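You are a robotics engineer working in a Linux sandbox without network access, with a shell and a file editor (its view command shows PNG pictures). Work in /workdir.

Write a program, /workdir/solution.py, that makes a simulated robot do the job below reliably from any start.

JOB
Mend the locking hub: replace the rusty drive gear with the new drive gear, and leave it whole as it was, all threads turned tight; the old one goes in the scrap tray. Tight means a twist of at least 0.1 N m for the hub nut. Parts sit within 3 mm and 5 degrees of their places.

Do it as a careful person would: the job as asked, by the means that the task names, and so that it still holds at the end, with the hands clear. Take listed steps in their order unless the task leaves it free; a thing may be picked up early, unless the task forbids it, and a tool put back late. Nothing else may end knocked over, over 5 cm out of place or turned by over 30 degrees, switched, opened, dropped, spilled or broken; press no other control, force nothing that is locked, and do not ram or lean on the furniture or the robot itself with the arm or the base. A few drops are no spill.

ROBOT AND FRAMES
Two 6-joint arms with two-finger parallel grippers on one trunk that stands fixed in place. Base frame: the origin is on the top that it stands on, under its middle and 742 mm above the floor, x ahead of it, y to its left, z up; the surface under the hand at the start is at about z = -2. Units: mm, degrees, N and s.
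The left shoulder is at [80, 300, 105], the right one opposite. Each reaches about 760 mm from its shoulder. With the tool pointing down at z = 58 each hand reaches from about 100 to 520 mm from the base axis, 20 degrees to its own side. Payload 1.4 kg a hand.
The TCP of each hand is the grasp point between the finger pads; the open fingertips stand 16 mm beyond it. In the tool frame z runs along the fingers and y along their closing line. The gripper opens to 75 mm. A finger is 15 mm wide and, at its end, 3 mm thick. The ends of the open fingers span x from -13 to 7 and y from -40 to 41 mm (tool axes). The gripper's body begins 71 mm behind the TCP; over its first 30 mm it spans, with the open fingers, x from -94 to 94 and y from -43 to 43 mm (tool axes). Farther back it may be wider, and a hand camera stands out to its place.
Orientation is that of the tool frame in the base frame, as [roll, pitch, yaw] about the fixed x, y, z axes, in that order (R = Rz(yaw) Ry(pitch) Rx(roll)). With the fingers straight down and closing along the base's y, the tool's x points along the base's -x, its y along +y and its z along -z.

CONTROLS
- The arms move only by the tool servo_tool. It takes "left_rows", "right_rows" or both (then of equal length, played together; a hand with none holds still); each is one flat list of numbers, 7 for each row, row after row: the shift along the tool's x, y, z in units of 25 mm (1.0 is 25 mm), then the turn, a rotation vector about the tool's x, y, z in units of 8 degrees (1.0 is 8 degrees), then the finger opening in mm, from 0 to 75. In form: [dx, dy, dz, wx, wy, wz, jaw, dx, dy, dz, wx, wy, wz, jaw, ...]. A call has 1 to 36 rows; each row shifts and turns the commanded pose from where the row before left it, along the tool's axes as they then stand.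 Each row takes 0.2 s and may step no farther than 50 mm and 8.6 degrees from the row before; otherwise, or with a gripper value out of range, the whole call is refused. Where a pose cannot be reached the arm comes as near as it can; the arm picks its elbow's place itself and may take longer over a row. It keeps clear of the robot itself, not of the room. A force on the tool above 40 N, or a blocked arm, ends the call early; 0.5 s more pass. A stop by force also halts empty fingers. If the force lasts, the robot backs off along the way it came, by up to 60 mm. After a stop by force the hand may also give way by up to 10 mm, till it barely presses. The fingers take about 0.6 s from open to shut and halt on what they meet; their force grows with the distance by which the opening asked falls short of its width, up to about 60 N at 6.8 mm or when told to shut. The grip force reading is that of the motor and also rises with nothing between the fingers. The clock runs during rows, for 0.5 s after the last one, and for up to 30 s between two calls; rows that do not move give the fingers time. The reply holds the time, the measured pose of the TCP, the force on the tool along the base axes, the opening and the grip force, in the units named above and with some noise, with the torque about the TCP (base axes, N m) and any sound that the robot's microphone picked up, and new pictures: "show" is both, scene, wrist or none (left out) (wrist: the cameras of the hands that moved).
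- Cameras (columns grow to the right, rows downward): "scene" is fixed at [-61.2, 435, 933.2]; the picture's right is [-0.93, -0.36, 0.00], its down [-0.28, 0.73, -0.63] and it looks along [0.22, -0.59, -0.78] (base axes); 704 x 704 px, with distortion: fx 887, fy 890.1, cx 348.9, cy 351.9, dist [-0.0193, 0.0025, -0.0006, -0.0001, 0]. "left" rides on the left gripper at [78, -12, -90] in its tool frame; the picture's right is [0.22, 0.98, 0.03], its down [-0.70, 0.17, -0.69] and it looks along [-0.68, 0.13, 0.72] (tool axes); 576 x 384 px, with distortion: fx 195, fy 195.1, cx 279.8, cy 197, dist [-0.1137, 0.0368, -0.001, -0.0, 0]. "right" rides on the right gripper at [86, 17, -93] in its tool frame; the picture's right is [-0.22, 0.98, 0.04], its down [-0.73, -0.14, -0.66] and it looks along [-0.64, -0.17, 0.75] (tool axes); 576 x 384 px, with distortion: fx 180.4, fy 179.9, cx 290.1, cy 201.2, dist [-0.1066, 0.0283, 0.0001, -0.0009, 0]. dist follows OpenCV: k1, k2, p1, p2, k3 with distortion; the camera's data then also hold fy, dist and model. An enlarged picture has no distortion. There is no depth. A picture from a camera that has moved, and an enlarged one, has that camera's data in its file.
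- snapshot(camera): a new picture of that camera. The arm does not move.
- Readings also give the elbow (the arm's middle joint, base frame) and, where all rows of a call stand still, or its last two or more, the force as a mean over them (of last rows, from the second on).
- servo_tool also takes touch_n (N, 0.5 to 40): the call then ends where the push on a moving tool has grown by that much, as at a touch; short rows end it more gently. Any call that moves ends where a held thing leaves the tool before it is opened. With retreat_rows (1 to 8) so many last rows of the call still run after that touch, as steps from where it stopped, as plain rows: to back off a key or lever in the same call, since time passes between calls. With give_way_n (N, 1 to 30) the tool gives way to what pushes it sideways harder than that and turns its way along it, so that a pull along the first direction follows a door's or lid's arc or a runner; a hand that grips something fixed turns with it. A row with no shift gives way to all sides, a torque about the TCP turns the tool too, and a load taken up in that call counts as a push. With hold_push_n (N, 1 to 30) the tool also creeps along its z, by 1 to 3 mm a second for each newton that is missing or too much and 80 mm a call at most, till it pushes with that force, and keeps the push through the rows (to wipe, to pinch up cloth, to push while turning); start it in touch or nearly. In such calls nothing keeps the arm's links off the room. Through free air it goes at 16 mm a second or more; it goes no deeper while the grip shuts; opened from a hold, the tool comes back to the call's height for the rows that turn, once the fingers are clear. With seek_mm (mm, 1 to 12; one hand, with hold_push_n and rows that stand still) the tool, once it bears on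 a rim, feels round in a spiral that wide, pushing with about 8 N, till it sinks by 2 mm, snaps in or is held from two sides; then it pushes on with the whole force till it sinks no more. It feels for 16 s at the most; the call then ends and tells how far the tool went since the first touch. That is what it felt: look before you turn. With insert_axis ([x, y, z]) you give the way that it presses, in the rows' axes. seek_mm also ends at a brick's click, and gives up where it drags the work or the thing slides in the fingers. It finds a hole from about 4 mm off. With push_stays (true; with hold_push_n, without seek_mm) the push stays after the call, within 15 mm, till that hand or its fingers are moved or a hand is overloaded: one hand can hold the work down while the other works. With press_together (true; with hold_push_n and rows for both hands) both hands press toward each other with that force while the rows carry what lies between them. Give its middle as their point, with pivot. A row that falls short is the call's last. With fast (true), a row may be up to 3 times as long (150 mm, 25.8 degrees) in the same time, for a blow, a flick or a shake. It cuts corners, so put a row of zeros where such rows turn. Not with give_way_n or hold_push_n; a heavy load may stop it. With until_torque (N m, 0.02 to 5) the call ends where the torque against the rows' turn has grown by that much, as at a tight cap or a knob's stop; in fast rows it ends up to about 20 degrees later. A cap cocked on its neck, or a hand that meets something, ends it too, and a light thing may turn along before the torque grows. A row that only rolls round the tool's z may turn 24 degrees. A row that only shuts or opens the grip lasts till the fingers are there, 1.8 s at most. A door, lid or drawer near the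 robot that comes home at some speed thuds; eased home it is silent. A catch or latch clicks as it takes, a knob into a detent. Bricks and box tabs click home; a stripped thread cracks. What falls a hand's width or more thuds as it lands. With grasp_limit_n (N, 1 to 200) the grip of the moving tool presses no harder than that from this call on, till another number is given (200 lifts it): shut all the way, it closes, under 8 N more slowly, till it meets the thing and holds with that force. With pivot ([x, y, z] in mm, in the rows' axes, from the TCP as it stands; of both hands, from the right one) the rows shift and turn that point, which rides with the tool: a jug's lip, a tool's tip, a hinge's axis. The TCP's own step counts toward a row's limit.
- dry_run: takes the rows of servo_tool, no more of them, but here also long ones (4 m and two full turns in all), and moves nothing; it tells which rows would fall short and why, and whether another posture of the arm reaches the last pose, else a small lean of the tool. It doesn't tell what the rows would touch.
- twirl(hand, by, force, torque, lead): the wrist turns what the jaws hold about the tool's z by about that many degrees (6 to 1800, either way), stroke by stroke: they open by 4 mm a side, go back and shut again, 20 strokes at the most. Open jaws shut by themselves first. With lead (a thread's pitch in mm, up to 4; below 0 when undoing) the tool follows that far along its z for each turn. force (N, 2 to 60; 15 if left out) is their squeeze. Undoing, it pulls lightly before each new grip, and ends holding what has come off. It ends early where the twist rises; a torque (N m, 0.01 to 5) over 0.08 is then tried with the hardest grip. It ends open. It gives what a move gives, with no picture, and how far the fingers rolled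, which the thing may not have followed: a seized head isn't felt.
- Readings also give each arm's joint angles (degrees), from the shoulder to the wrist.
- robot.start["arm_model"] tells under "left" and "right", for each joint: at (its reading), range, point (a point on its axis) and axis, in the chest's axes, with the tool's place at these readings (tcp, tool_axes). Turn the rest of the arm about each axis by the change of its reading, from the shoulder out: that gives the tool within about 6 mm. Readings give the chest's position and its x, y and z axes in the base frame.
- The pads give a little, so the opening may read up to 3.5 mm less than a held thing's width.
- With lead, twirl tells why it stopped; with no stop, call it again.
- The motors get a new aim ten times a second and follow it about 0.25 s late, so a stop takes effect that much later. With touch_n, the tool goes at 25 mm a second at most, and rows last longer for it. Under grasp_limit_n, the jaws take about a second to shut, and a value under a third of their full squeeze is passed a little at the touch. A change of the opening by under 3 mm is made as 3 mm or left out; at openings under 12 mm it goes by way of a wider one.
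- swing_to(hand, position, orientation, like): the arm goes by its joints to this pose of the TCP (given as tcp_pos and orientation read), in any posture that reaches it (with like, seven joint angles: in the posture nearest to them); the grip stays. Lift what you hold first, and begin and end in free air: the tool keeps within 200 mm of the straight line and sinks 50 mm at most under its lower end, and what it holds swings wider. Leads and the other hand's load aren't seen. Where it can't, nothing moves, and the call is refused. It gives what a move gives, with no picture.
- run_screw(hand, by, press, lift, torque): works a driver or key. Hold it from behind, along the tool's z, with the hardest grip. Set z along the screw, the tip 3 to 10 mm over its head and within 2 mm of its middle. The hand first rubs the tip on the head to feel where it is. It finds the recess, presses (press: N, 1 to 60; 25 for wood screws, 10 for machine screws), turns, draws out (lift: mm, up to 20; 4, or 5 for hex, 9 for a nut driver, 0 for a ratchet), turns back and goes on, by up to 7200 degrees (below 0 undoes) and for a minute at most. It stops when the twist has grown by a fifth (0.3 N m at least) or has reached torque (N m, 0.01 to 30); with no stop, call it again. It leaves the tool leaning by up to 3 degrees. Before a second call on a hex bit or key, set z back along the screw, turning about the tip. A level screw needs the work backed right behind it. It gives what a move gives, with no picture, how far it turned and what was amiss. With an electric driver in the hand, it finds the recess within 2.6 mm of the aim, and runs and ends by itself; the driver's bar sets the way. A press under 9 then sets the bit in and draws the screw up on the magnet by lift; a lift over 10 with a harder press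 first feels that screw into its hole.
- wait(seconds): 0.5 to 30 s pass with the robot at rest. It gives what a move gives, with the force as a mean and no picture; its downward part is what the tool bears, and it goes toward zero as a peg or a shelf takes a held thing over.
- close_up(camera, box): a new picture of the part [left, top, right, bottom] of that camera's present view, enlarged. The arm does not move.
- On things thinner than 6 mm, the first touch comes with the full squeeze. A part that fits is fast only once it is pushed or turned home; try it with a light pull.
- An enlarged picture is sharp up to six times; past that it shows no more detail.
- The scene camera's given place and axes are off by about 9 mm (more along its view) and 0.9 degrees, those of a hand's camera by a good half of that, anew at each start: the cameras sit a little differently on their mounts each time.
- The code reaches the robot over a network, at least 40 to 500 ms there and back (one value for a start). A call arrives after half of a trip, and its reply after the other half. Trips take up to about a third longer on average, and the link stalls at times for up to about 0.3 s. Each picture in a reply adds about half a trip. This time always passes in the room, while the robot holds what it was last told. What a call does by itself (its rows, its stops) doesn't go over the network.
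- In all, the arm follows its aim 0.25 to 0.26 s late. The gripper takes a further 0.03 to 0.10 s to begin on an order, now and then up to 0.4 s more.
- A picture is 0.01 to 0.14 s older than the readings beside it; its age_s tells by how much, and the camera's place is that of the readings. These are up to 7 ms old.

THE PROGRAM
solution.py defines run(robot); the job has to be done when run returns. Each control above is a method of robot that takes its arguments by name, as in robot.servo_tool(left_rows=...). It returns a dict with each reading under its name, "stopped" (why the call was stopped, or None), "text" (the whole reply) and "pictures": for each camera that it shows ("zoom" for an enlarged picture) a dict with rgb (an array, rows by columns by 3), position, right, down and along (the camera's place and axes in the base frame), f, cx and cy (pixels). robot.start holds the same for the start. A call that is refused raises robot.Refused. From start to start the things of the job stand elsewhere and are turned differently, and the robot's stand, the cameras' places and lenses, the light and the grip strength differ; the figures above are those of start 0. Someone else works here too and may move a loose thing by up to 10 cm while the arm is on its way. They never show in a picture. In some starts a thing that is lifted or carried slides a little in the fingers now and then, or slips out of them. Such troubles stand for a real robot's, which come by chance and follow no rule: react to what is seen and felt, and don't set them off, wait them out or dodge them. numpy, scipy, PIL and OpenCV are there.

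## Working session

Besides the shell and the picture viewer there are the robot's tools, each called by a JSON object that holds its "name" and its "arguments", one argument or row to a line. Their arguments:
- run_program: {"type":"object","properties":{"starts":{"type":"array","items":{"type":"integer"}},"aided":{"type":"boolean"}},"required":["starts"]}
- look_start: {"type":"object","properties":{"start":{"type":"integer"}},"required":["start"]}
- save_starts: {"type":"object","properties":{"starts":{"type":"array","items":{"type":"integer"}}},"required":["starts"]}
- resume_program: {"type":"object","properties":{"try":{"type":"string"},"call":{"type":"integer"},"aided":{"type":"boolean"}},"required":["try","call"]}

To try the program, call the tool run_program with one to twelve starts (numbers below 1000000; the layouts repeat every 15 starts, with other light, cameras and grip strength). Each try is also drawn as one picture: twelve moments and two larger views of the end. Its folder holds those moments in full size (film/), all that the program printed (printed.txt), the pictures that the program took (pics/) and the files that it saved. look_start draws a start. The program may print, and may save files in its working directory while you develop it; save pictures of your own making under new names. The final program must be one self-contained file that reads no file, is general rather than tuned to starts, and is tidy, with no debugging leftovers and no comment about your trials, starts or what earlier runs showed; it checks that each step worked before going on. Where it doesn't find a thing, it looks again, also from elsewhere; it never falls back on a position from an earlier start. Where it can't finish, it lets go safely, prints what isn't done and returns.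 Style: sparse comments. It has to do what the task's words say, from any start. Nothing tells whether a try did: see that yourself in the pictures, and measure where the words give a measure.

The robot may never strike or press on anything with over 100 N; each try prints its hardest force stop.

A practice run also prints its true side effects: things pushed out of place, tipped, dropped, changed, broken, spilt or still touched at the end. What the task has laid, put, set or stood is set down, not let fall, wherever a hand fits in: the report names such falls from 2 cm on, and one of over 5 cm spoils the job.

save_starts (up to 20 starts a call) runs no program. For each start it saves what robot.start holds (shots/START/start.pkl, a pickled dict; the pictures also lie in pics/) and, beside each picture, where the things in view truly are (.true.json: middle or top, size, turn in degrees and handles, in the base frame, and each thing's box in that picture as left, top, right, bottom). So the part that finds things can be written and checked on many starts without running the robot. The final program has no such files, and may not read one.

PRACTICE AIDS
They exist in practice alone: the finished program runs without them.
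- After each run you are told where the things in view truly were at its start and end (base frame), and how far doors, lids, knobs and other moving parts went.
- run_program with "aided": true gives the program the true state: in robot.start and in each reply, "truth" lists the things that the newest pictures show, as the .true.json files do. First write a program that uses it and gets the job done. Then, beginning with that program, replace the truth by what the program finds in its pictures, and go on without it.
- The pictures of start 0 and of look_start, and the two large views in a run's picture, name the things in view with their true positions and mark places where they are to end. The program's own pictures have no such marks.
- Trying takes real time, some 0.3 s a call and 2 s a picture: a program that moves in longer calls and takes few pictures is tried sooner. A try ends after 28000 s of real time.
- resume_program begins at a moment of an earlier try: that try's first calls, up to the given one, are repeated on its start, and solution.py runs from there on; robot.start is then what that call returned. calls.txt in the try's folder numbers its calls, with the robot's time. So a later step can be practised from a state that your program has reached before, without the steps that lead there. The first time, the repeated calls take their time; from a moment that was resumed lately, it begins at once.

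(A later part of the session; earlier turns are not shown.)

```bash
cd /workdir/dev; cat src/c_arm.py src/d_bench.py
```

```text
# ---------------------------------------------------------------- arms

JOINTS = [0, 1, 3, 4, 5, 6]
FLIP = frame(w=(0, 180, 0))
TIP = 15.5


class Stuck(Exception):
    pass


def hand(p, yaw, lean=0.):
    """A tool pose with the fingers down; the camera then looks along yaw. lean swings the fingers that way."""
    return frame(p, (0, 0, yaw)) @ FLIP @ frame(w=(0, -lean, 0))


def heading(T):
    return np.degrees(np.arctan2(-T[..., 0, 1], T[..., 1, 1]))


def between(A, B, pace=25., turn=7.):
    """Even steps from pose A to pose B, without A."""
    d = gap(A, B)
    n = int(np.ceil(max(norm(d[:3]) / pace, norm(d[3:]) / turn, 1e-6)))
    return [A @ step(d * i / n) for i in range(1, n + 1)]


class Camera:
    """The fixed camera; camera is its pose as far as known."""

    def __init__(self, robot, side):
        self.robot, self.side, self.lens = robot, side, View(robot.start["pictures"][side])
        self.mount = self.lens.told

    @property
    def camera(self):
        return self.mount

    def seen(self, picture):
        view = View(picture)
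        view.pose = self.camera
        return view

    def look(self):
        return self.seen(self.robot.snapshot(camera=self.side)["pictures"][self.side])

    def zoom(self, points):
        """An enlarged picture that holds these points, as far as they are in view."""
        box = self.lens.box(apply(inv(self.camera), points))
        return self.seen(self.robot.close_up(camera=self.side, box=box)["pictures"]["zoom"]) if box else self.look()


class Arm(Camera):
    """One arm with its camera, and a model of where the tool truly is for what the motors read."""

    # Expected size of the joints' offsets, of their sag and of the mounting's shift and turn.
    SLACK = np.array([2, 1, 1.2, 2, 2.5, 3.5, .5, .5, .5, 2, 2, 2, .15, .15, .5])
    # How far each joint trails its aim.
    FRICTION = np.array([.22, .38, .43, .3, .25, .35])

    def __init__(self, robot, side):
        super().__init__(robot, side)
        model, chest = robot.start["arm_model"][side], np.array(robot.start["chest position"])
        self.zero, self.limits = np.array(model["at"])[JOINTS], np.array(model["range"])[JOINTS]
        self.points, axes = np.array(model["point"])[JOINTS] + chest, np.array(model["axis"])[JOINTS]
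        self.axes = axes / norm(axes, axis=1, keepdims=True)
        self.twists = np.zeros((6, 4, 4))
        self.twists[:, :3, :3] = np.cross(np.eye(3), self.axes[:, None])
        self.twists[:, :3, 3] = np.cross(self.points, self.axes)
        self.tool = frame(model["tcp"] + chest)
        self.tool[:3, :3] = Rotation.from_matrix(np.array(model["tool_axes"]).T).as_matrix()
        self.base = self.points[0, :2]
        self.errors, self.rest, self.sightings, self.barred = np.zeros(len(self.SLACK)), np.eye(4), [], []
        self.jaw, self.load, self.hold, self.width = 75., None, None, 0.
        self.take(robot.start)
        self.aim = self.meant = self.q
        self.mount = inv(self.read) @ self.lens.told

    def take(self, reply):
        get = lambda name: np.array(reply[f"{self.side}_{name}"], float)
        self.read = frame(get("tcp_pos"))
        self.read[:3, :3] = Rotation.from_euler("xyz", get("orientation"), degrees=True).as_matrix()
        self.q = self.solve(self.read, get("joint angles")[JOINTS])[0]
        self.opening, self.force, self.torque = float(get("opening")), get("contact_force"), get("torque")
        return reply

    def chain(self, q):
        """The tool's pose and a point on and the direction of each joint's axis; q may be a stack."""
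        a = np.radians(q - self.zero)[..., None, None]
        links = np.eye(4) + np.sin(a) * self.twists + (1 - np.cos(a)) * (self.twists @ self.twists)
        for i in range(1, 6):
            links[..., i, :, :] = links[..., i - 1, :, :] @ links[..., i, :, :]
        turned = lambda v: (links[..., :3, :3] @ v[..., None])[..., 0]
        return links[..., 5, :, :] @ self.tool, turned(self.points) + links[..., :3, 3], turned(self.axes)

    def solve(self, goal, q):
        for _ in range(30):
            T, points, axes = self.chain(q)
            turn = np.cross(T[..., :3, :3], goal[..., :3, :3], axis=-2).sum(-1) / 2
            miss = np.concatenate([goal[..., :3, 3] - T[..., :3, 3], 200 * turn], -1)
            if abs(miss).max() < .005:
                break
            J = np.concatenate([np.cross(axes, T[..., None, :3, 3] - points), 200 * axes], -1)
            change = np.degrees(np.linalg.solve(J @ J.swapaxes(-1, -2) + 25 * np.eye(6), J @ miss[..., None])[..., 0])
            q = q + change / np.maximum(1, abs(change).max(-1, keepdims=True) / 25)
        return q, norm(miss, axis=-1) < .1

    def offsets(self, q, errors):
        _, points, axes = self.chain(q)
        arms = (points[..., 5:, :] + points[..., [2, 3, 5], :]) / 2 - points[..., 1:4, :]
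        offsets = errors[:6] + 0 * q
        offsets[..., 1:4] -= errors[6:9] * np.cross(axes[..., 1:4, :], arms)[..., 2] / 200
        return offsets

    def truly(self, q, errors):
        return step(errors[9:15]) @ self.chain(q + self.offsets(q, errors))[0]

    def pose_at(self, q):
        return self.truly(q, self.errors) @ self.rest

    @property
    def pose(self):
        return self.pose_at(self.q)

    @property
    def camera(self):
        return self.pose @ self.mount

    def joints_for(self, goal, spare=1.5):
        """The readings that truly put the tool at goal (may be a stack), and whether they are in range."""
        goal = inv(step(self.errors[9:15])) @ np.asarray(goal) @ inv(self.rest)
        out = bearing(np.moveaxis(goal[..., :2, 3] - self.base, -1, 0))
        q = np.array([0, 10, 100, 70, 90, 0.]) + 0 * out[..., None]
        q[..., 0], q[..., 5] = out * self.axes[0, 2], wrap(heading(goal) - out) * np.sign(self.axes[5, 2])
        bent, solved = self.solve(goal, q)
        q = bent - self.offsets(bent - self.offsets(bent, self.errors), self.errors)
        return q, solved & ((q > self.limits[:, 0] + spare) & (q < self.limits[:, 1] - spare)).all(-1)

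    def follow(self, path, start=None, **options):
        """Runs through joint angles, each aimed ahead by what friction holds back."""
        q = self.q if start is None else start
        lead, aim, rows = self.aim - q, self.chain(self.aim)[0], []
        for onward in path:
            way, q = onward - q, onward
            ease = np.where((way * lead > 0) & (abs(lead) > self.FRICTION), 2, .6)
            lead = lead + (np.sign(way) * self.FRICTION - lead) * np.minimum(1, abs(way) / ease)
            for ahead in between(aim, self.chain(q + lead)[0], 48, 25 if options.get("fast") else 8.4):
                rows.append(gap(aim, ahead))
                aim = ahead
        far, self.meant, self.aim = abs(q - self.q) > 2, q, q + lead
        stopped = self.play(rows + [np.zeros(6)], **options)
        if norm(self.force) < 3.5 and norm(self.torque) < .15:
            log("   #miss", (self.q - self.meant) * far, np.round(lead / self.FRICTION, 1) * far)
            lead = self.aim - self.q + .3 * far * (self.q - self.meant)
            self.aim = self.q + np.clip(lead, -self.FRICTION - 1.5, self.FRICTION + 1.5)
        return stopped

    def play(self, rows, **options):
        """Tells whether the rows ended early for a harmless reason."""
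        for i in range(0, len(rows), 36):
            flat = [float(x) for row in rows[i:i + 36] for x in (*row[:3] / 25, *row[3:] / 8, self.jaw)]
            reply = self.take(self.robot.servo_tool(**{f"{self.side}_rows": flat}, **options))
            barred = "the robot's body" in reply["text"]
            self.barred += [self.meant] * barred
            if reply["stopped"] or "out of reach" in reply["text"]:
                self.aim = self.meant = self.q
            slipped = "left the tool" in reply["text"]
            if self.load:
                thing, self.load.pose = self.load, self.pose @ self.hold
                if slipped or self.opening < self.width - 7:
                    self.load, thing.lost = None, True
                    raise Stuck(f"the {thing.name} slipped out of the fingers")
            if barred:
                raise Stuck("the arm would meet the robot's body")
            if reply["stopped"] and not slipped and "torque" not in reply["stopped"]:
                raise Stuck(reply["stopped"])
            if self.aim is self.q:
                return bool(reply["stopped"])
        return False

    def move(self, *goals, pace=25., turn=7., start=None, **options):
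        """Leads the tool along straight lines through true poses."""
        poses = [self.pose_at(self.q if start is None else start)]
        for goal in goals:
            poses += between(poses[-1], goal, pace, turn)
        path, fine = self.joints_for(poses[1:], spare=-1)
        if not fine.all():
            raise Stuck("a place is out of the arm's reach")
        return self.follow(path, start, **options)

    def press(self, *goals, pace=2.5, **options):
        """Moves the aim on from where it was; the soft joints give about 1 N for each mm held back."""
        return self.move(*goals, pace=pace, start=self.meant, **options)

    def settle(self, goal, within=.5, tries=3):
        for _ in range(tries):
            miss = gap(self.pose, goal)
            if norm(miss[:3]) > within or norm(miss[3:]) > .5 + within / 2:
                self.move(goal, pace=10)

    def relax(self):
        poses = [self.chain(self.aim)[0]]
        poses += between(poses[0], self.read, 5)
        self.aim = self.meant = self.q.copy()
        self.play([gap(*pair) for pair in zip(poses, poses[1:])])

    def grip(self, jaw, force=200):
        self.jaw = float(np.clip(jaw, 0, 75))
        self.play([np.zeros(6)], grasp_limit_n=force)

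    def let_go(self, by=12):
        self.load = None
        self.grip(self.opening + by)

    def seen(self, picture):
        view = super().seen(picture)
        for hull in finger_hulls(self.opening):
            view.cover(apply(inv(self.mount), hull))
        return view

    def finger_shot(self):
        half = self.opening / 2
        corners = [[x, side * y, z] for x, y, z in ((14, half, 25), (7, half + 18, -45)) for side in (1, -1)]
        view = self.zoom(apply(self.pose, corners))
        view.pose, view.open[:] = inv(self.read) @ view.told, 1
        return view, lambda eye: finger_edges(eye, 2 * half)

    def elbow_room(self, q):
        """How far a stack of postures is from folding onto the arm's own foot, or from any that was refused."""
        wrist = self.chain(q)[0] @ (-30, 0, -100, 1)
        refused = [3 * (abs(q - barred).max(1) - 8) for barred in self.barred]
        return np.min([norm(wrist[:, :2] - self.base, axis=1) - 134, *refused], 0)

    def balls(self, q, jaw=None):
        """Balls (x, y, z, r) that cover the hand and the forearm at a stack of joint angles."""
        balls = np.vstack([hand_balls(self.opening if jaw is None else jaw), [*self.mount[:3, 3], 26]])
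        points = self.chain(q)[1]
        along = np.linspace(0, 1, 6)[:, None]
        links = np.concatenate([points[:, 2:3] + along * (points[:, 3:4] - points[:, 2:3]), points[:, 4:5]], 1)
        return np.concatenate([carried(self.pose_at(q), balls), np.insert(links, 3, 38, axis=2)], 1)


# ---------------------------------------------------------------- the bench

CELL = 4.
CELLS = np.stack(np.meshgrid(np.arange(-400, 701, CELL), np.arange(-852, 853, CELL), indexing="ij"), -1)
# The robot's own mast and shoulders, with the room that it keeps round them, as solids with their yaw added.
ROBOT = np.array([(0, 0, 0, 0, 64, 60, 0), (0, 0, 0, 0, 52, 120, 0), (-15, 0, 0, 0, 34, 330, 0), (-50, 0, 20, 20, 25, 2000, 0)]
                 + [(60, y, 0, *size, 0) for y in (-300, 300) for size in ((0, 52, 150), (90, 45, 60))], float)


def cell_of(points):
    at = np.clip(np.round((points[..., :2] - CELLS[0, 0]) / CELL).astype(int), 0, np.array(CELLS.shape[:2]) - 1)
    return at[..., 0], at[..., 1]


def beside(points, solids):
    """The level distance of each point from each solid."""
    solids = solids.astype(np.float32)
    d = points[..., None, :2].astype(np.float32) - solids[:, :2]
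    c, s = polar(1, solids[:, 6])
    u = abs(d[..., 0] * c + d[..., 1] * s) - solids[:, 2]
    v = abs(d[..., 1] * c - d[..., 0] * s) - solids[:, 3]
    return np.hypot(np.maximum(u, 0), np.maximum(v, 0)) + np.minimum(np.maximum(u, v), 0) - solids[:, 4]


def thread(postures):
    """Small, even steps through a list of postures."""
    legs = [np.linspace(a, b, int(abs((b - a) / [5, 5, 5, 5, 5, 7]).max()) + 2)[1:] for a, b in zip(postures, postures[1:])]
    return np.vstack([postures[0], *legs])


def apart(side, above):
    """The distance from the nearest of some upright prisms, given the level and the upward one from each."""
    return (np.hypot(np.maximum(side, 0), np.maximum(above, 0)) + np.minimum(np.maximum(side, above), 0)).min(-1)


class Bench:
    """What stands on the table, and ways for the hands round it."""

    # Postures to pass through: distance from the shoulder, height and lean.
    PERCHES = [(200, 205, 13), (290, 200, 14), (200, 250, 26), (360, 200, 24), (420, 200, 34), (300, 270, 32)]
    # Anything unknown is taken to rise steeply from its near side, in terraces at these depths.
    TERRACES = np.arange(0, 140, 8)
    BLOCKED = 5000

    def __init__(self, arms):
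        self.arms, self.things, self.level = arms, [], 0.
        self.bare = (abs(CELLS[..., 0] - 160) < 160) & (abs(CELLS[..., 1]) < 520)
        self.room = np.full(self.bare.shape + self.TERRACES.shape, 100, np.float16)

    def cells(self, height=0.):
        return np.insert(CELLS, 2, self.level + height, axis=2)

    def votes(self, view):
        """Above zero where this view shows bare table, below zero where it shows something else."""
        cells = self.cells()
        uv = view.pixels(cells)
        bare = view.sample(uv, view.bare(cells[self.bare]))
        return view.shows(uv) * (bare - .3) / norm(cells - view.pose[:3, 3], axis=2) ** 3

    def chart(self, bare):
        self.bare = bare
        solids = self.solids()
        known = (bare | [beside(row, solids).min(-1) < 14 for row in CELLS]).astype(np.uint8)
        known = cv2.morphologyEx(known, cv2.MORPH_CLOSE, np.ones((3, 3)))
        behind, depth = known == 0, 0
        for back in np.arange(0, self.TERRACES[-1] + CELL, CELL):
            behind &= known[cell_of(CELLS - back * unit(CELLS))] == 0
            depth += CELL * behind
        within = lambda mask: CELL * cv2.distanceTransform(mask.astype(np.uint8), cv2.DIST_L2, 5).clip(0, 200)
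        self.room = np.stack([(within(depth <= d) - within(depth > d)).astype(np.float16) for d in self.TERRACES], -1)

    def tray_in(self, views):
        """The largest red oblong that these views show on the table, or None."""
        tray = np.zeros(self.bare.shape, np.uint8)
        for view in views:
            red = (tones(view.img)[..., RED] > .27) * view.open
            tray |= np.minimum(*(view.sample(uv, red) * view.shows(uv) for uv in map(view.pixels, map(self.cells, (5, 28)))))
        tray = cv2.morphologyEx(tray * (sum(map(self.votes, views)) < 0), cv2.MORPH_OPEN, np.ones((3, 3)))
        patches = cv2.findContours(tray, cv2.RETR_EXTERNAL, cv2.CHAIN_APPROX_SIMPLE)[0]
        for patch in sorted(patches, key=cv2.contourArea, reverse=True):
            hull = (CELL * cv2.convexHull(patch)[:, 0, ::-1] + CELLS[0, 0]).astype(np.float32)
            middle, (a, b), yaw = cv2.minAreaRect(hull)
            if min(a, b) > 90 and max(a, b) < 240 and cv2.contourArea(hull) > .8 * a * b:
                tray = Thing(tray_kind(a / 2, b / 2), frame([*middle, self.level], (0, 0, yaw)))
                if self.bare[abs(beside(CELLS, tray.solids()[:1])[..., 0] - 25) < 10].mean() > .3:
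                    return tray
        return None

    def room_at(self, points):
        """How far these points lie from anything unknown; below zero within it."""
        return self.room[..., 0][cell_of(points)].astype(float)

    def solids(self, skip=()):
        skip = [*skip] + [arm.load for arm in self.arms]
        return np.vstack([ROBOT] + [thing.solids() for thing in self.things if thing not in skip and not thing.lost])

    def leeway(self, balls):
        """The gap to anything unknown, which is shunned but not barred, as it may well be flat."""
        above = balls[..., 2:3] - self.level - 32 - 1.9 * self.TERRACES
        return (apart(self.room[cell_of(balls)], above) - balls[..., 3]).min(-1)

    def clearance(self, arm, q, jaw=None, skip=(), under_way=False):
        """The least gap round the hand at each of a stack of joint angles."""
        balls = arm.balls(q, jaw)
        if under_way and arm.load:
            hull = apply(arm.hold, arm.load.hull(-1))
            balls = np.concatenate([balls, carried(arm.pose_at(q), np.insert(hull, 3, 2, axis=1))], 1)
        solids = self.solids(skip)
        gaps = apart(beside(balls, solids), balls[..., 2:3] - solids[:, 5])
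        if under_way:
            other = self.other(arm)
            far = other.balls(other.q[None])[0]
            far = np.vstack([far[far[:, 3] > 5], [*other.pose[:3, 3], 55]])
            to_other = (norm(balls[..., None, :3] - far[:, :3], axis=-1) - far[:, 3] - 20).min(-1)
            gaps = np.min([gaps, to_other, balls[..., 2] - self.level], 0)
        return np.min([(gaps - balls[..., 3]).min(-1), np.maximum(self.leeway(balls), 3.5), arm.elbow_room(q)], 0)

    def other(self, arm):
        return self.arms[arm is self.arms[0]]

    def ease(self, arm, tools, jaw, rise, skip=(), wary=False):
        """How well the hand fits at each of these poses and on its way down to them; -inf where it doesn't."""
        (low, fine), (high, also) = (arm.joints_for(raised(tools, dz), spare) for dz, spare in ((0, 3), (rise, .5)))
        worth, fine = np.full(len(tools), -np.inf), fine & also
        if fine.any():
            gaps = np.minimum(*(self.clearance(arm, q[fine], jaw, skip) for q in (low, high)))
            stretch = np.maximum(abs(norm(tools[fine, :2, 3] - arm.base, axis=1) - 250), 50)
            balls = arm.balls(low[fine], jaw)
            into, over = np.maximum([-self.leeway(balls), (balls[..., 3] - self.room_at(balls)).max(-1)], 0)
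            cost = .05 * abs(low[fine, 5]) + .12 * stretch + 5 * into + .15 * over
            worth[fine] = np.where((gaps > .8) & (into * wary < 3), 10 * np.clip(gaps, 0, 30) ** .5 - cost, -np.inf)
        return worth

    def perch(self, arm, out, roll, index=0):
        r, z, lean = self.PERCHES[index]
        return np.r_[arm.joints_for(hand([*arm.base + polar(r, out), z], out, lean))[0][:5], roll]

    def vantages(self, arm, point):
        """Three postures from which the hand's camera sees this point from different sides."""
        out = bearing(point[:2] - arm.base)
        perches = [self.perch(arm, out + swing, 0, i)[:5] for i in range(4) for swing in range(-45, 46, 15)]
        q = np.array([np.r_[perch, roll] for perch in perches for roll in range(-105, 106, 15)])
        P = inv(arm.pose_at(q) @ arm.mount) @ np.r_[point, 1]
        fine = (abs(arm.lens.project(P) / arm.lens.size - (.5, .32)) < (.2, .16)).all(1) & (abs(q[:, 0]) < 140)
        if fine.any():
            fine[fine] = self.clearance(arm, q[fine], 75, under_way=True) > 15
        q, far = q[fine], P[fine, 2]
        return q[[np.argmin(far + way * q[:, 5] + abs(q[:, 5])) for way in (0, 3, -3)]] if len(q) else []

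    def hazard(self, arm, path):
        """What it costs that a path comes nearer to things than it need; BLOCKED and more where it meets them."""
        fine = np.repeat(path, 2, 0)
        fine = (fine[1:] + fine[:-1]) / 2
        gaps = self.clearance(arm, fine, max(arm.jaw, arm.opening), under_way=True)
        gone = np.r_[0, np.cumsum(norm(np.diff(arm.pose_at(fine)[:, :3, 3], axis=0), axis=1))]
        need = np.minimum(22, np.minimum(gaps[0] + .12 * gone, gaps[-1] + .12 * (gone[-1] - gone)) - 2)
        short, leeway = np.maximum(need - gaps, 0), self.leeway(arm.balls(path))
        return (10 * short.max() + 10 * short.mean() + 5 * max(0, min(0, *leeway[[0, -1]]) - leeway.min())
                + self.BLOCKED * (gaps.min() < min(.5, gaps[0] - 1)))

    def route(self, arm, goal):
        """A path of joint angles to goal: the best of some plain ways, bent at random while that clears it."""
        perches = [self.perch(arm, 0, 0, i)[1:5] for i in range(len(self.PERCHES))]
        over = lambda q: [[]] + [[np.r_[q[0], perch, q[5]]] for perch in perches]
        ahead = [np.r_[q[0] / 2, perches[0], q[5]] for q in (arm.q, goal)]
        line = arm.pose_at(np.linspace(arm.q, goal, 7))
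        hops, fine = arm.joints_for([raised(pose, line[:, 2, 3].max() + dz - pose[2, 3]) for pose in line for dz in (12, 25)])
        ways = [[q] for q in hops[fine]] + [a + b + c for b in ([], ahead) for a in over(arm.q) for c in over(goal)]
        cost, chosen = np.inf, None
        for path in sorted((thread([arm.q, *vias, goal]) for vias in ways), key=len):
            if len(path) < cost and (other := len(path) + self.hazard(arm, path)) < cost:
                cost, chosen = other, path
        vias = chosen[np.linspace(0, len(chosen) - 1, 12).round().astype(int)][1:-1]
        for _ in range(400):
            if cost < len(chosen) + 40:
                break
            bend = np.exp(-((np.arange(10) - RNG.uniform(0, 9)) / RNG.uniform(1, 3)) ** 2)
            bent = np.clip(vias + np.outer(bend, RNG.normal(0, (4, 5, 5, 7, 7, 15))), *(arm.limits + (1, -1)).T)
            path = thread([arm.q, *bent, goal])
            if (other := len(path) + self.hazard(arm, path)) < cost:
                cost, chosen, vias = other, path, bent
        if cost > self.BLOCKED:
            raise Stuck("there is no clear way for the hand")
        return chosen[1:]

    def lead(self, arm, q):
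        if arm.jaw < arm.opening - 5 and not arm.load:
            arm.grip(arm.jaw)
        arm.follow(self.route(arm, np.clip(q, arm.limits[:, 0] + .5, arm.limits[:, 1] - .5)))

    def go(self, arm, q):
        self.withdraw(self.other(arm))
        self.lead(arm, q)

    def travel(self, arm, goal):
        q, fine = arm.joints_for(goal, spare=-1)
        if not fine:
            raise Stuck("a place is out of the arm's reach")
        self.go(arm, q)

    def withdraw(self, arm):
        home = self.perch(arm, 25 * np.sign(arm.base[1]), 0)
        if abs(arm.q - home).max() > 8:
            self.lead(arm, home)

    def stand_clear(self):
        for arm in self.arms:
            self.withdraw(arm)
```

```bash
cd /workdir/dev; cat src/e_eyes.py
```

```text
# ---------------------------------------------------------------- finding things

def recognise(view, thing, middle):
    """Fits a thing that may lie any way up near this point."""
    model, fits = thing.model(), []
    upended = frame((0, 0, thing.height), (180, 0, 0))

    def refined(guesses, reach, pitch, count, doubt):
        return best(align([(view, model)], hint.pose, doubt, 24) for hint in scan(view, model, guesses, reach, pitch, count))

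    for tilts, wobble, bonus in (({0: 1}, .7, .04), ({180: 1}, .7, 0), ({102 if thing.kind is NUT else 90: 30}, 3, 0),
                                 ({15: 6, 32: 10, 50: 14, 70: 18}, 6, -.04)):
        lies = np.array([lie @ spin(a) for lie in thing.lies(middle, tilts) for a in range(0, 360, 95)])
        facing = lies[:, :3, 2] @ (view.pose[:3, 3] - middle) > 0
        for side in np.unique(facing):
            rough = refined(lies[facing == side], 9, 1.5, 4, [3, 3, 3, wobble, wobble, 5])
            spins = [rough.pose @ spin(a) for a in range(0, thing.kind.period, 5)]
            fit = best([rough, refined(spins, 2, 1, 3, [2, 2, 2, wobble, wobble, 3])])
            fits.append(Fit(fit.share + bonus, fit.pose))
    share, pose = best(fits)
    return Fit(share, pose @ upended if tilt(pose) > 95 and thing.kind not in (NUT, CAP) else pose)


class Surveyor:
    """Finds the hub, learns from it where the hands truly are, and keeps track of the loose things."""

    SEEN = .3

    def __init__(self, robot):
        self.scene, self.arms = Camera(robot, "scene"), [Arm(robot, side) for side in ("left", "right")]
        self.bench = Bench(self.arms)
        self.hub = self.cap = self.tray = self.arm = None

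    def look_outs(self, arms):
        """Takes each hand round the table, and yields it wherever it has a new view."""
        for arm in arms:
            for swing, roll in ((55, 90), (0, 90), (-55, 90), (-55, -90), (0, -90), (55, -90)):
                self.bench.go(arm, self.bench.perch(arm, swing * np.sign(arm.base[1]), roll))
                yield arm
            self.bench.withdraw(arm)

    def survey(self):
        bench = self.bench
        for arm in self.arms:
            out, arm.sightings = bearing(arm.pose[:2, 3] - arm.base), []
            if arm.pose[2, 3] < 145:
                arm.move(hand([*arm.base + polar(210, out), 150], out))
        taken = [(arm, arm.q, arm.look()) for arm in self.look_outs(self.arms)]
        views = [self.scene.look()] + [view for _, _, view in taken]
        self.find_hub(views)
        for arm in self.arms:
            if arm is not self.arm:
                bench.withdraw(self.arm)
                self.calibrate(arm, bench.vantages(arm, self.hub.spot(40)[:3, 3]))
                bench.withdraw(arm)
        fit = self.behold(self.scene, 15)
        if fit.share > self.SEEN:
            self.scene.mount = views[0].pose = self.hub.pose @ inv(fit.pose) @ self.scene.camera
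        for arm, q, view in taken:
            view.pose = arm.pose_at(q) @ arm.mount
            keep("look", arm, view)
        keep("look", None, views[0])
        bench.level = self.hub.spot(-1)[2, 3]
        bench.chart(sum(map(bench.votes, views)) > 0)
        return views

    # ---- the hub, and where the hands are

    def find_hub(self, views):
        bench = self.bench
        self.hub = hub = Thing(HUB, np.eye(4))
        bench.things, self.cap = [hub], None
        bare = sum(map(bench.votes, views)) > 0
        for group in (views[:1], views[1:]):
            for hint in self.hints(group, hub, (200, 0), 520)[:2]:
                hub.pose = hint.pose
                bench.chart(bare)
                self.arm = arm = min(self.arms, key=lambda arm: norm(arm.base - hub.at[:2]))
                out = bearing(hub.at[:2] - arm.base)
                lean = max(0, norm(hub.at[:2] - arm.base) - 280) / 6
                above = (arm.joints_for(frame(hub.at + (0, 0, z), (*polar(lean + more, out - 90), 0)) @ hand((0, 0, 0), out + yaw))[0]
                         for z, yaw, more in ((208, 0, 15), (183, 65, 7), (183, -65, 7), (172, 0, 5)))
                if lean < 25 and self.calibrate(arm, above):
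                    return
                bench.withdraw(arm)
        raise Stuck("the hub wasn't found")

    def calibrate(self, arm, postures):
        fingers = []
        for q, jaw in zip(postures, (75, 40, 20, 60)):
            arm.jaw = jaw
            self.bench.go(arm, q)
            fingers.append(arm.finger_shot())
            hints = scan(*fingers[-1], [frame((0, 0, z)) for z in range(-12, 13, 3)], 18, 1.5)
            fit = best(align(fingers, hint.pose, [3, 2, 3, .5, .5, .5], 40) for hint in hints)
            arm.mount = inv(fit.pose) @ fingers[-1][0].pose
            log("fingers", fit.share, gap(np.eye(4), fit.pose))
            first = not self.arm.sightings
            fit = self.behold(arm, 8 if arm.sightings else 18, range(0, 360, 90 if first else 360))
            if fit.share > self.SEEN:
                if first:
                    self.hub.pose = frame(self.hub.at, (0, 0, bearing(fit.pose[:2, 0])))
                camera = inv(fit.pose) @ arm.camera
                camera[:3, 3] /= self.hub.size
                arm.sightings.append((arm.q, camera))
                self.refit()
            elif first:
                break
        return len(arm.sightings) > 0

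    def refit(self):
        """Explains all sightings of the hub by errors of the arms and by the hub's place and size."""
        hub, count = self.hub, len(Arm.SLACK)
        placed = lambda x: (hub.pose @ frame(x[:3], (0, 0, x[3])), hub.size + x[4] / 100)

        def misses(x):
            (pose, size), out = placed(x), [x[:5] / [30, 30, 10, 10, 8]]
            for arm, errors in zip(self.arms, x[5:].reshape(-1, count)):
                noise = np.repeat([.3, .1] if arm is self.arm else [1, .2], 3)
                out += [gap(arm.truly(q, errors) @ arm.mount, pose @ frame(C[:3, 3] * (size - 1)) @ C) / noise
                        for q, C in arm.sightings] + [errors / Arm.SLACK]
            return np.concatenate(out)

        x = least_squares(misses, np.concatenate([np.zeros(5)] + [arm.errors for arm in self.arms]), max_nfev=6).x
        hub.pose, size = placed(x)
        hub.resize(size)
        for arm, errors in zip(self.arms, x[5:].reshape(-1, count)):
            arm.errors, arm.rest = errors, np.eye(4)
        log("refit", hub.at, hub.yaw, round(hub.size * 100, 1), norm(misses(np.r_[np.zeros(5), x[5:]])))

    def behold(self, eye, doubt=3., turns=(0,)):
        """Fits the hub to a picture of its whole and one of its top."""
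        hub = self.hub
        model = hub.model(capped=not self.cap or norm(self.cap.at - self.cap.seat[:3, 3]) < 10, dial=not self.cap)

        def shot(pose, *rings):
            view = eye.zoom(apply(pose, hub.size * np.vstack([ring(r, z, 12)[:, :3] for r, z in rings])))
            if eye is not self.scene and eye.load:
                view.cover(apply(inv(eye.mount) @ eye.hold, eye.load.hull()))
            return view, model

        shots, guesses = [shot(hub.pose, (124 + 2 * doubt, 0), (39 + 2 * doubt, 120))], [hub.pose]
        if doubt > 4:
            hints = scan(shots[0][0], scaled(hub_rough, hub.size), [hub.pose @ spin(a) for a in range(-12, 13, 4)], 4 * doubt, 4, 2)
            guesses = [hint.pose @ spin(a) for hint in hints for a in turns[:2]]
        rough = best(align(shots, guess, [doubt] * 3 + [.5 + doubt / 6] * 3, 200) for guess in guesses)
        shots.append(shot(rough.pose, (48, 112)))
        fit = best(align(shots, rough.pose @ spin(a), [1, 1, 1, .5, .5, .5]) for a in turns)
        log("behold", eye.side, rough.share, fit.share, gap(hub.pose, fit.pose))
        keep("hub", None, shots[0][0], fit=fit.pose, s=hub.size, skip=doubt < 4 and fit.share > .5)
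        return fit

    def sight(self, arm):
        """Corrects what is left of the hand's error where it now stands."""
        for doubt in (3, 8):
            fit = self.behold(arm, doubt)
            if fit.share > .4:
                arm.rest = arm.rest @ inv(arm.pose) @ self.hub.pose @ inv(fit.pose) @ arm.pose
                return
        raise Stuck("the hub isn't to be seen")

    # ---- loose things

    def hints(self, views, thing, near, reach, tilts=None):
        """The likeliest poses of a thing, by its rough outline."""
        pitch, turns = (8, range(0, 90, 10)) if thing is self.hub else (3, (0,))
        tiles = np.unique(np.round((CELLS[::5, ::5] - near) / (24 * pitch)).reshape(-1, 2), axis=0) * 24 * pitch
        tiles = np.insert(tiles[norm(tiles, axis=1) < reach] + near, 2, self.bench.level, axis=1)
        tiles = tiles[np.minimum(*(norm(tiles[:, :2] - arm.base, axis=1) for arm in self.arms)) < 520]
        lies = [spin(a) for a in turns]
        if tilts:
            lies += thing.lies((0, 0, thing.radius), tilts)
            tiles = np.r_[tiles, [self.hub.spot(z, 30, a)[:3, 3] for z in (45, 85) for a in range(45, 360, 90)]]
        rough, found = scaled(thing.kind.rough, thing.size), []
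        for view in views:
            eye = view.pose[:3, 3]
            shown = (abs(view.pixels(tiles) / view.size - .5) < .6).all(1) & (norm(tiles - eye, axis=1) < 3.5 * eye[2])
            for tile in tiles[shown]:
                share, pose = scan(view, rough, frame(tile) @ lies, 12 * pitch, pitch, 1)[0]
                pose = pose if thing is self.hub else self.grounded(thing, pose, eye)
                if pose is not None and (tilts or pose[2, 3] < self.bench.level + 3):
                    found.append(Fit(share, pose))
            view.known_slopes.clear()
        found.sort(key=lambda fit: -fit.share)
        places = np.array([fit.pose[:2, 3] for fit in found])
        return [fit for i, fit in enumerate(found[:30]) if (norm(places[:i] - places[i], axis=1) > thing.radius + 6).all()]

    def grounded(self, thing, pose, eye):
        """Slides a pose along the line of sight to where something bears it; None if the thing can't be there."""
        bench, middle = self.bench, apply(pose, (0, 0, thing.height / 2))
        ray = (middle - eye) / (middle[2] - eye[2])
        alike = (NUT, SPRING) if thing.kind is NUT else (NEW_GEAR, OLD_GEAR) if thing.kind.edges is gear_edges else ()
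        if any(norm(np.cross(other.middle - eye, unit(ray))) < other.radius + 2
               for other in bench.things if other is not thing and other.kind in alike):
            return None
        heights, solids = bench.level + np.arange(120, -1, -2), bench.solids([thing])
        points = eye + np.outer(heights + middle[2] - apply(pose, thing.hull())[:, 2].min() - eye[2], ray)
        floors = np.where(beside(points, solids) < thing.radius / 3, solids[:, 5], bench.level).max(1)
        first = np.argmax(heights <= floors + 1)
        return frame(points[first] - middle) @ pose if first and bench.room_at(points[first]) > -36 else None

    def inspect(self, eye, thing, guess, reach=10., turn=180., doubt=None, sure=None):
        """Looks closely for a thing near guess, and notes its pose if it is there."""
        view, model = eye.zoom(apply(guess, thing.hull(reach + 2))), thing.model()
        turn, doubt = min(turn, thing.kind.period / 2), doubt or ((2, 2, 2, 5, 5, 8) if tilt(guess) > 9 else (1, 1, 2, .7, .7, 3))
        guesses = [guess] + [hint.pose for hint in scan(view, model, [guess @ spin(a) for a in np.arange(-turn, turn + 1, 5)], reach, 1)]
        fit = best(align([(view, model)], pose, doubt, 40) for pose in guesses)
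        log("inspect", thing.name, eye.side, fit.share, gap(guess, fit.pose))
        keep(thing.name, None, view, fit=fit.pose, guess=guess, s=thing.size, hub=self.hub.pose, share=fit.share)
        found = fit.share > (sure or (.23 if reach < 5 else .34))
        if found:
            thing.pose = fit.pose
        return found

    def discern(self, eye, thing, hint):
        """Looks closely for a thing that may lie any way up."""
        middle = apply(hint, (0, 0, thing.height / 2))
        view = eye.zoom(middle + (1.2 * thing.radius + 10) * np.r_[np.eye(3), -np.eye(3)])
        fit = recognise(view, thing, middle)
        log("discern", thing.name, eye.side, fit.share, middle, apply(fit.pose, (0, 0, thing.height / 2)), tilt(fit.pose), truth_of(thing.name, self.hub, middle))
        keep("dis " + thing.name, None, view, fit=fit.pose, guess=hint, s=thing.size, hub=self.hub.pose, share=fit.share, middle=middle)
        return fit

    def outlooks(self, places):
        """Yields cameras, each with the place and reach of its search: first nearby, then all round the table."""
        bench = self.bench
        for place in places:
            yield from ((arm, place, 110) for arm in self.arms if norm(arm.pose[:2, 3] - place) < 40)
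            arm = min(self.arms, key=lambda arm: norm(arm.base - place) - 100 * (arm is self.arm))
            bench.withdraw(bench.other(arm))
            for q in bench.vantages(arm, np.r_[place, bench.level]):
                arm.jaw = 75
                bench.go(arm, q)
                yield arm, place, 220
            yield self.scene, place, 220
        bench.stand_clear()
        for eye in chain([self.scene], self.look_outs(sorted(self.arms, key=lambda arm: arm is not self.arm))):
            yield eye, (100, 0), 900

    def search(self, thing, places=None):
        """Finds a thing that isn't where it was, content with less the longer it takes."""
        found = Fit(0, None)
        for count, (eye, near, reach) in enumerate(self.outlooks([thing.at[:2]] if places is None else places)):
            view = eye.look()
            if thing.kind in (NUT, SPRING):
                view.only_golden()
            hints = self.hints([view], thing, near, reach)[:2]
            if thing.lost or thing.tumbled or count > 3:
                hints += self.hints([view], thing, near, reach, {50: 6, 100: 8})[:3]
            keep("wide " + thing.name, None, view, hints=[tuple(h) for h in hints], near=near, reach=reach, things=[(t.name, t.pose) for t in self.bench.things])
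            for hint in hints:
                if hint.share > max(.12, best(hints).share / 2) and found.share < .5:
                    fit = self.discern(eye, thing, hint.pose)
                    if self.grounded(thing, fit.pose, eye.camera[:3, 3]) is not None:
                        found = best([found, fit])
            if found.share > max(.32, .47 - .04 * count):
                thing.pose, thing.lost = found.pose, False
                return
        raise Stuck(f"the {thing.name} wasn't found")

    def find_tray(self, views):
        """Notes where the tray is; if these views don't show it, looks round the table."""
        bench = self.bench
        tray = bench.tray_in(views) or bench.tray_in([eye.look() for eye in chain(self.look_outs(self.arms), [self.scene])])
        if not tray:
            raise Stuck("the scrap tray wasn't found")
        bench.things, self.tray = [thing for thing in bench.things if thing is not self.tray] + [tray], tray
        bench.chart(bench.bare)
        log("tray", tray.at, tray.yaw, tray.shape[0, 2:4] * 2)
```

```bash
cd /workdir/dev; sed -n 1,260p src/f_job.py
```

```text
# ---------------------------------------------------------------- the job

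class Job(Surveyor):
    NUT_JAW, TIGHT = 23., .3

    def steps(self):
        return [("finding the things", self.take_stock),
                ("bringing the new gear within reach", lambda: self.bring(self.new, self.arm)),
                *((f"undoing nut {i + 1}", lambda i=i: self.remove(self.nuts[i])) for i in range(3)),
                ("taking the cap off", lambda: self.remove(self.cap)),
                ("taking the spring out", lambda: self.remove(self.spring)),
                ("putting the rusty gear in the scrap tray", self.discard),
                ("fitting the new gear", lambda: self.install(self.new)),
                ("putting the spring back", lambda: self.install(self.spring)),
                ("putting the cap back", lambda: self.install(self.cap)),
                *((f"tightening nut {i + 1}", lambda i=i: self.fasten(self.nuts[i])) for i in range(3)),
                ("taking the hands clear", self.bench.stand_clear)]

    def take_stock(self):
        views = self.survey()
        part = lambda kind, *where: Thing(kind, self.hub.spot(*where), self.hub.size, self.hub.spot(*where))
        self.new, self.old = part(NEW_GEAR, GEAR_SEAT), part(OLD_GEAR, GEAR_SEAT)
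        self.washer, self.spring, self.cap = part(WASHER, BODY_TOP), part(SPRING, SPRING_SEAT), part(CAP, BODY_TOP)
        self.nuts = [part(NUT, THREAD_TOP, STUD_CIRCLE, a) for a in STUD_ANGLES]
        for nut in self.nuts:
            nut.pose = raised(nut.seat, nut.size * (CAP_TOP + 1 - THREAD_TOP))
        self.bench.things += [self.old, self.spring, self.cap, *self.nuts]
        self.find_tray(views)
        self.search(self.new, [hint.pose[:2, 3] for hint in self.hints(views, self.new, (100, 0), 900)[:3]])
        self.bench.things.append(self.new)
        self.bench.chart(self.bench.bare | (norm(CELLS - self.new.at[:2], axis=2) < 45))
        keep("map", None, views[0], room=self.bench.room, solids=self.bench.solids())

    # ---- picking up and putting down

    def on_hub(self, thing):
        return norm(thing.at[:2] - thing.seat[:2, 3]) < 4 and not thing.tumbled and all(arm.load is not thing for arm in self.arms)

    def rise(self, pose):
        """How far a thing has to be lifted from this pose before it may go sideways."""
        if norm(pose[:2, 3] - self.hub.at[:2]) < 60:
            return self.hub.spot(STUD_TOP + 6)[2, 3] - pose[2, 3] + min(tilt(pose) / 2, 25)
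        return 42.

    def best_grasp(self, arm, thing, seating=False):
        """The best way to take a thing, if need be one that also suits its seat: (worth, grasp, width)."""
        bench, options, loose = self.bench, [], not self.on_hub(thing)
        grasps = thing.rescues() if thing.tumbled else thing.grasps() + thing.rescues() * (loose and not seating)
        for grasp, width, worth in grasps:
            worth += bench.ease(arm, (thing.pose @ grasp)[None], width + 14, self.rise(thing.pose), [thing], seating and loose)[0]
            if seating and worth > -np.inf:
                worth += bench.ease(arm, thing.seats() @ grasp, width + 12, self.rise(thing.seat), [thing, *self.above(thing)]).max()
            options.append((worth, grasp, width))
        return max(options, key=lambda option: option[0])

    def above(self, thing):
        stack = [self.new, self.old, self.spring, self.cap, *self.nuts]
        return stack[stack.index(thing) + 1:]

    def pick(self, arm, thing, seating=False):
        for _ in range(5):
            (worth, grasp, width), before = self.best_grasp(arm, thing, seating), thing.pose
            if worth == -np.inf:
                raise Stuck(f"the hand can't get at the {thing.name}")
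            arm.jaw = width + 14
            self.bench.travel(arm, raised(before @ grasp, self.rise(before)))
            if self.on_hub(thing):
                self.sight(arm)
            if not self.inspect(arm, thing, before, 3 if self.on_hub(thing) else 14, 5 if thing is self.spring else 180):
                self.search(thing)
            elif norm(thing.at - before[:3, 3]) < 15 and (thing.tumbled or abs(gap(before, thing.pose)[5]) < 12):
                break
        else:
            raise Stuck(f"the {thing.name} isn't where it seems to be")

        def aim():
            if thing.tumbled:
                return min((thing.pose @ other for other, _, _ in thing.rescues()), key=lambda tool: norm(gap(tool, before @ grasp)))
            return frame(thing.at, (0, 0, thing.yaw)) @ grasp

        arm.settle(raised(aim(), thing.top + 4 - apply(aim(), (0, 0, TIP))[2]), 1)
        self.inspect(arm, thing, thing.pose, 4, 5)
        goal = aim()
        arm.settle(goal, 1)
        arm.grip(0, thing.kind.force)
        log("picked", thing.name, arm.opening, width)
        if abs(arm.opening - width) > (5 if thing.tumbled else 3):
            arm.grip(width + 14)
            raise Stuck(f"the fingers missed the {thing.name}")
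        self.lift(arm, thing, goal)

    def lift(self, arm, thing, tool):
        on_shaft = thing.kind.edges is gear_edges and self.on_hub(thing)
        arm.load, arm.hold, arm.width = thing, inv(tool) @ thing.pose, arm.opening
        rise = self.rise(thing.pose)
        if on_shaft:
            self.shed_washer(arm, tool @ arm.hold)
        arm.move(raised(tool, rise), pace=6)
        arm.settle(raised(tool, rise), 3)
        self.check_hold(arm)

    def shed_washer(self, arm, seat):
        """Keeps a lifted gear on the shaft until the washer, which may cling to it, is seen on its seat."""
        washer = self.washer
        for height in (15, 28):
            arm.move(raised(seat @ inv(arm.hold), height), pace=8)
            for count in range(1, 50):
                if self.inspect(arm, washer, washer.seat, 1, doubt=(.5, .5, .5, .3, .3, .1), sure=.5):
                    break
                if count % 15 == 0:
                    self.sink(arm, seat)
                self.wriggle(arm, raised(seat, height), 2.5)
            else:
                raise Stuck("the washer clings to the gear")

    def wriggle(self, arm, pose, width):
        """Circles and twists the held thing about a pose."""
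        twist, tool = 100 / max(arm.load.radius, 20), inv(arm.hold)
        arm.press(*(pose @ frame([*polar(width * swell, 45 * i), 0], (0, 0, twist * swell * np.sin(i / 2))) @ tool
                    for i, swell in enumerate(np.sin(np.linspace(0, np.pi, 34)))), pace=6)

    def check_hold(self, arm):
        """Notes how the held thing sits in the fingers, and tells whether it was seen."""
        thing, guess = arm.load, arm.pose @ arm.hold
        if not any(self.inspect(arm, thing, guess, *doubt) for doubt in
                   ((3, 25 if thing is self.new else 5, (1, 1, 1.5, 1.5, 1.5, 2), .33), (10, 25, (2, 2, 5, 8, 8, 4), .27))):
            fit = self.discern(arm, thing, guess)
            if fit.share < .27:
                return False
            thing.pose = fit.pose
        arm.hold = inv(arm.pose) @ thing.pose
        if apply(arm.pose, (0, 0, TIP))[2] > thing.top + 1:
            arm.let_go()
            raise Stuck(f"the {thing.name} stayed behind")
        return True

    def lower(self, arm, goal, beyond):
        """Goes down to goal and on until something bears the hand; returns how far above goal that is."""
        aim = height = arm.pose[2, 3] - goal[2, 3]
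        while height - aim < 5.5 and height > -beyond:
            aim -= 4.5
            arm.press(raised(goal, aim))
            height = arm.pose[2, 3] - goal[2, 3]
        log("lowered", height)
        return height

    def set_down(self, arm, pose):
        """Stands the held thing at a pose that the hand is over."""
        self.check_hold(arm)
        thing, goal = arm.load, pose @ inv(arm.hold)
        arm.move(raised(goal, 8), pace=10)
        height = self.lower(arm, goal, 10)
        arm.relax()
        if abs(height) > 8:
            self.bench.chart(self.bench.bare & (norm(CELLS - pose[:2, 3], axis=2) > thing.radius + 10))
            raise Stuck(f"the {thing.name} found no level ground")
        arm.let_go()
        arm.move(raised(arm.pose, 42), pace=10)
        if thing.tumbled or not self.inspect(arm, thing, frame(thing.at, (0, 0, thing.yaw)), 6, 15, sure=.28):
            self.search(thing)

    def placings(self, arm, spots, z, receiver=None):
        """Poses of the held thing at these spots, as upright as the hand can make it, and how well the hands fit."""
        thing, tool = arm.load, inv(arm.hold)
        lie = frame(w=unit(np.cross((0, 0, 1), tool[:3, 2])) * max(0, 180 - tilt(tool) - 36 * (abs(tool[2, 1]) < .6)))
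        hull = apply(lie, thing.hull())
        lie = frame(-np.r_[hull.mean(0)[:2], hull[:, 2].min()]) @ lie
        poses = np.array([frame([*spot, z], (0, 0, bearing(spot - arm.base) + turn - heading(lie @ tool))) @ lie
                          for spot in spots for turn in (-80, -40, 0, 40, 80)])
        worth = self.bench.ease(arm, poses @ tool, arm.opening + 16, 42)
        if tilt(lie) > 45:
            again = [[hand(pose[:3, 3] + (0, 0, 9), bearing(pose[:3, 2]) + a, lean) for pose in poses] for a, lean in ((0, -36), (180, 36))]
            worth += np.max([self.bench.ease(arm, np.array(tools), 2 * thing.radius + 12, 42) for tools in again], 0).clip(-200)
        elif receiver:
            worth += np.max([self.bench.ease(receiver, poses @ grasp, width + 14, 50) for grasp, width, _ in thing.grasps()[::3]], 0)
        return poses, worth

    def free_spot(self, arm, receiver):
        bench, thing, spots = self.bench, arm.load, CELLS[::3, ::3].reshape(-1, 2)
        room = np.minimum(bench.room_at(spots), beside(spots, bench.solids()).min(1)) - thing.radius
        reach = np.max([abs(norm(spots - user.base, axis=1) - 250) for user in (arm, receiver)], 0)
        ample = 14 if receiver is not arm else 90 if tilt(arm.hold) < 140 else 45
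        merit = np.minimum(room, ample) - .1 * reach - .03 * norm(spots - self.hub.at[:2], axis=1)
        ranked = [i for i in np.argsort(-merit) if room[i] > min(ample / 2, 12) and reach[i] < 195]
        for chosen in filter(None, (ranked[:60], ranked[60:500:4])):
            poses, worth = self.placings(arm, spots[chosen], bench.level, receiver)
            if worth.max() > -np.inf:
                return poses[np.argmax(worth + np.repeat(merit[chosen], 5))]
        raise Stuck(f"there is no room to put the {thing.name} down")

    def park(self, arm, receiver=None):
        """Puts the held thing on the bare table, where this hand or the receiver can take it."""
        bench, thing = self.bench, arm.load
        for _ in range(4):
            pose = self.free_spot(arm, receiver or arm)
            bench.travel(arm, raised(pose @ inv(arm.hold), 42))
            view = arm.look()
            view.cover(apply(inv(arm.mount) @ arm.hold, thing.hull(3)))
            taken = cv2.morphologyEx((bench.votes(view) < 0).astype(np.uint8), cv2.MORPH_OPEN, np.ones((7, 7))) > 0
            taken &= norm(CELLS - pose[:2, 3], axis=2) < thing.radius + 8
            log("park", thing.name, pose[:2, 3], taken.sum())
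            keep("park", arm, view, spot=pose)
            if taken.sum() < 6:
                break
            bench.chart(bench.bare & ~taken)
        self.set_down(arm, pose)

    def bring(self, thing, arm):
        """Stands a thing up and moves it over the table until this hand can take it."""
        for _ in range(6):
            carrier = next((other for other in self.arms if other.load), None)
            if carrier is arm or not (carrier or thing.tumbled or self.best_grasp(arm, thing, thing is not self.old)[0] == -np.inf):
                return
            if not carrier:
                carrier = max(self.arms, key=lambda other: self.best_grasp(other, thing)[0] + 40 * (other is arm))
                self.pick(carrier, thing)
            self.park(carrier, carrier if tilt(carrier.hold) < 140 else arm)
        raise Stuck(f"the {thing.name} can't be brought within reach")

    def fetch(self, thing, arm):
        self.bring(thing, arm)
        if arm.load is not thing:
            self.pick(arm, thing, seating=thing is not self.old)

    # ---- taking the hub apart

    def remove(self, thing):
        arm = self.arm
        if thing.kind is NUT and self.on_hub(thing):
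            self.unscrew(thing)
        elif self.on_hub(thing):
            self.pick(arm, thing)
        else:
            self.fetch(thing, arm)
        self.park(arm)

    def tray_spot(self, arm):
        gear, floor = self.old, self.tray.solids()[:1]
        spots = CELLS[::3, ::3].reshape(-1, 2)
        room = -beside(spots, floor)[:, 0] - gear.radius
        poses, worth = self.placings(arm, spots[room > 12], floor[0, 5])
        worth += np.repeat(np.minimum(room[room > 12], 30), 5)
        return poses[np.argmax(worth)] if worth.max() > -np.inf else None

    def discard(self):
        gear = self.old
        arm = next((arm for arm in self.arms if arm.load), self.arm)
        self.fetch(gear, arm)
        if self.tray_spot(arm) is None:
            arm = self.bench.other(arm)
            self.fetch(gear, arm)
        for _ in range(4):
            pose, before = self.tray_spot(arm), self.tray.at
            if pose is None:
                raise Stuck("the scrap tray is out of reach")
            for q in self.bench.vantages(arm, before)[:1]:
                self.bench.go(arm, q)
            view = arm.look()
```

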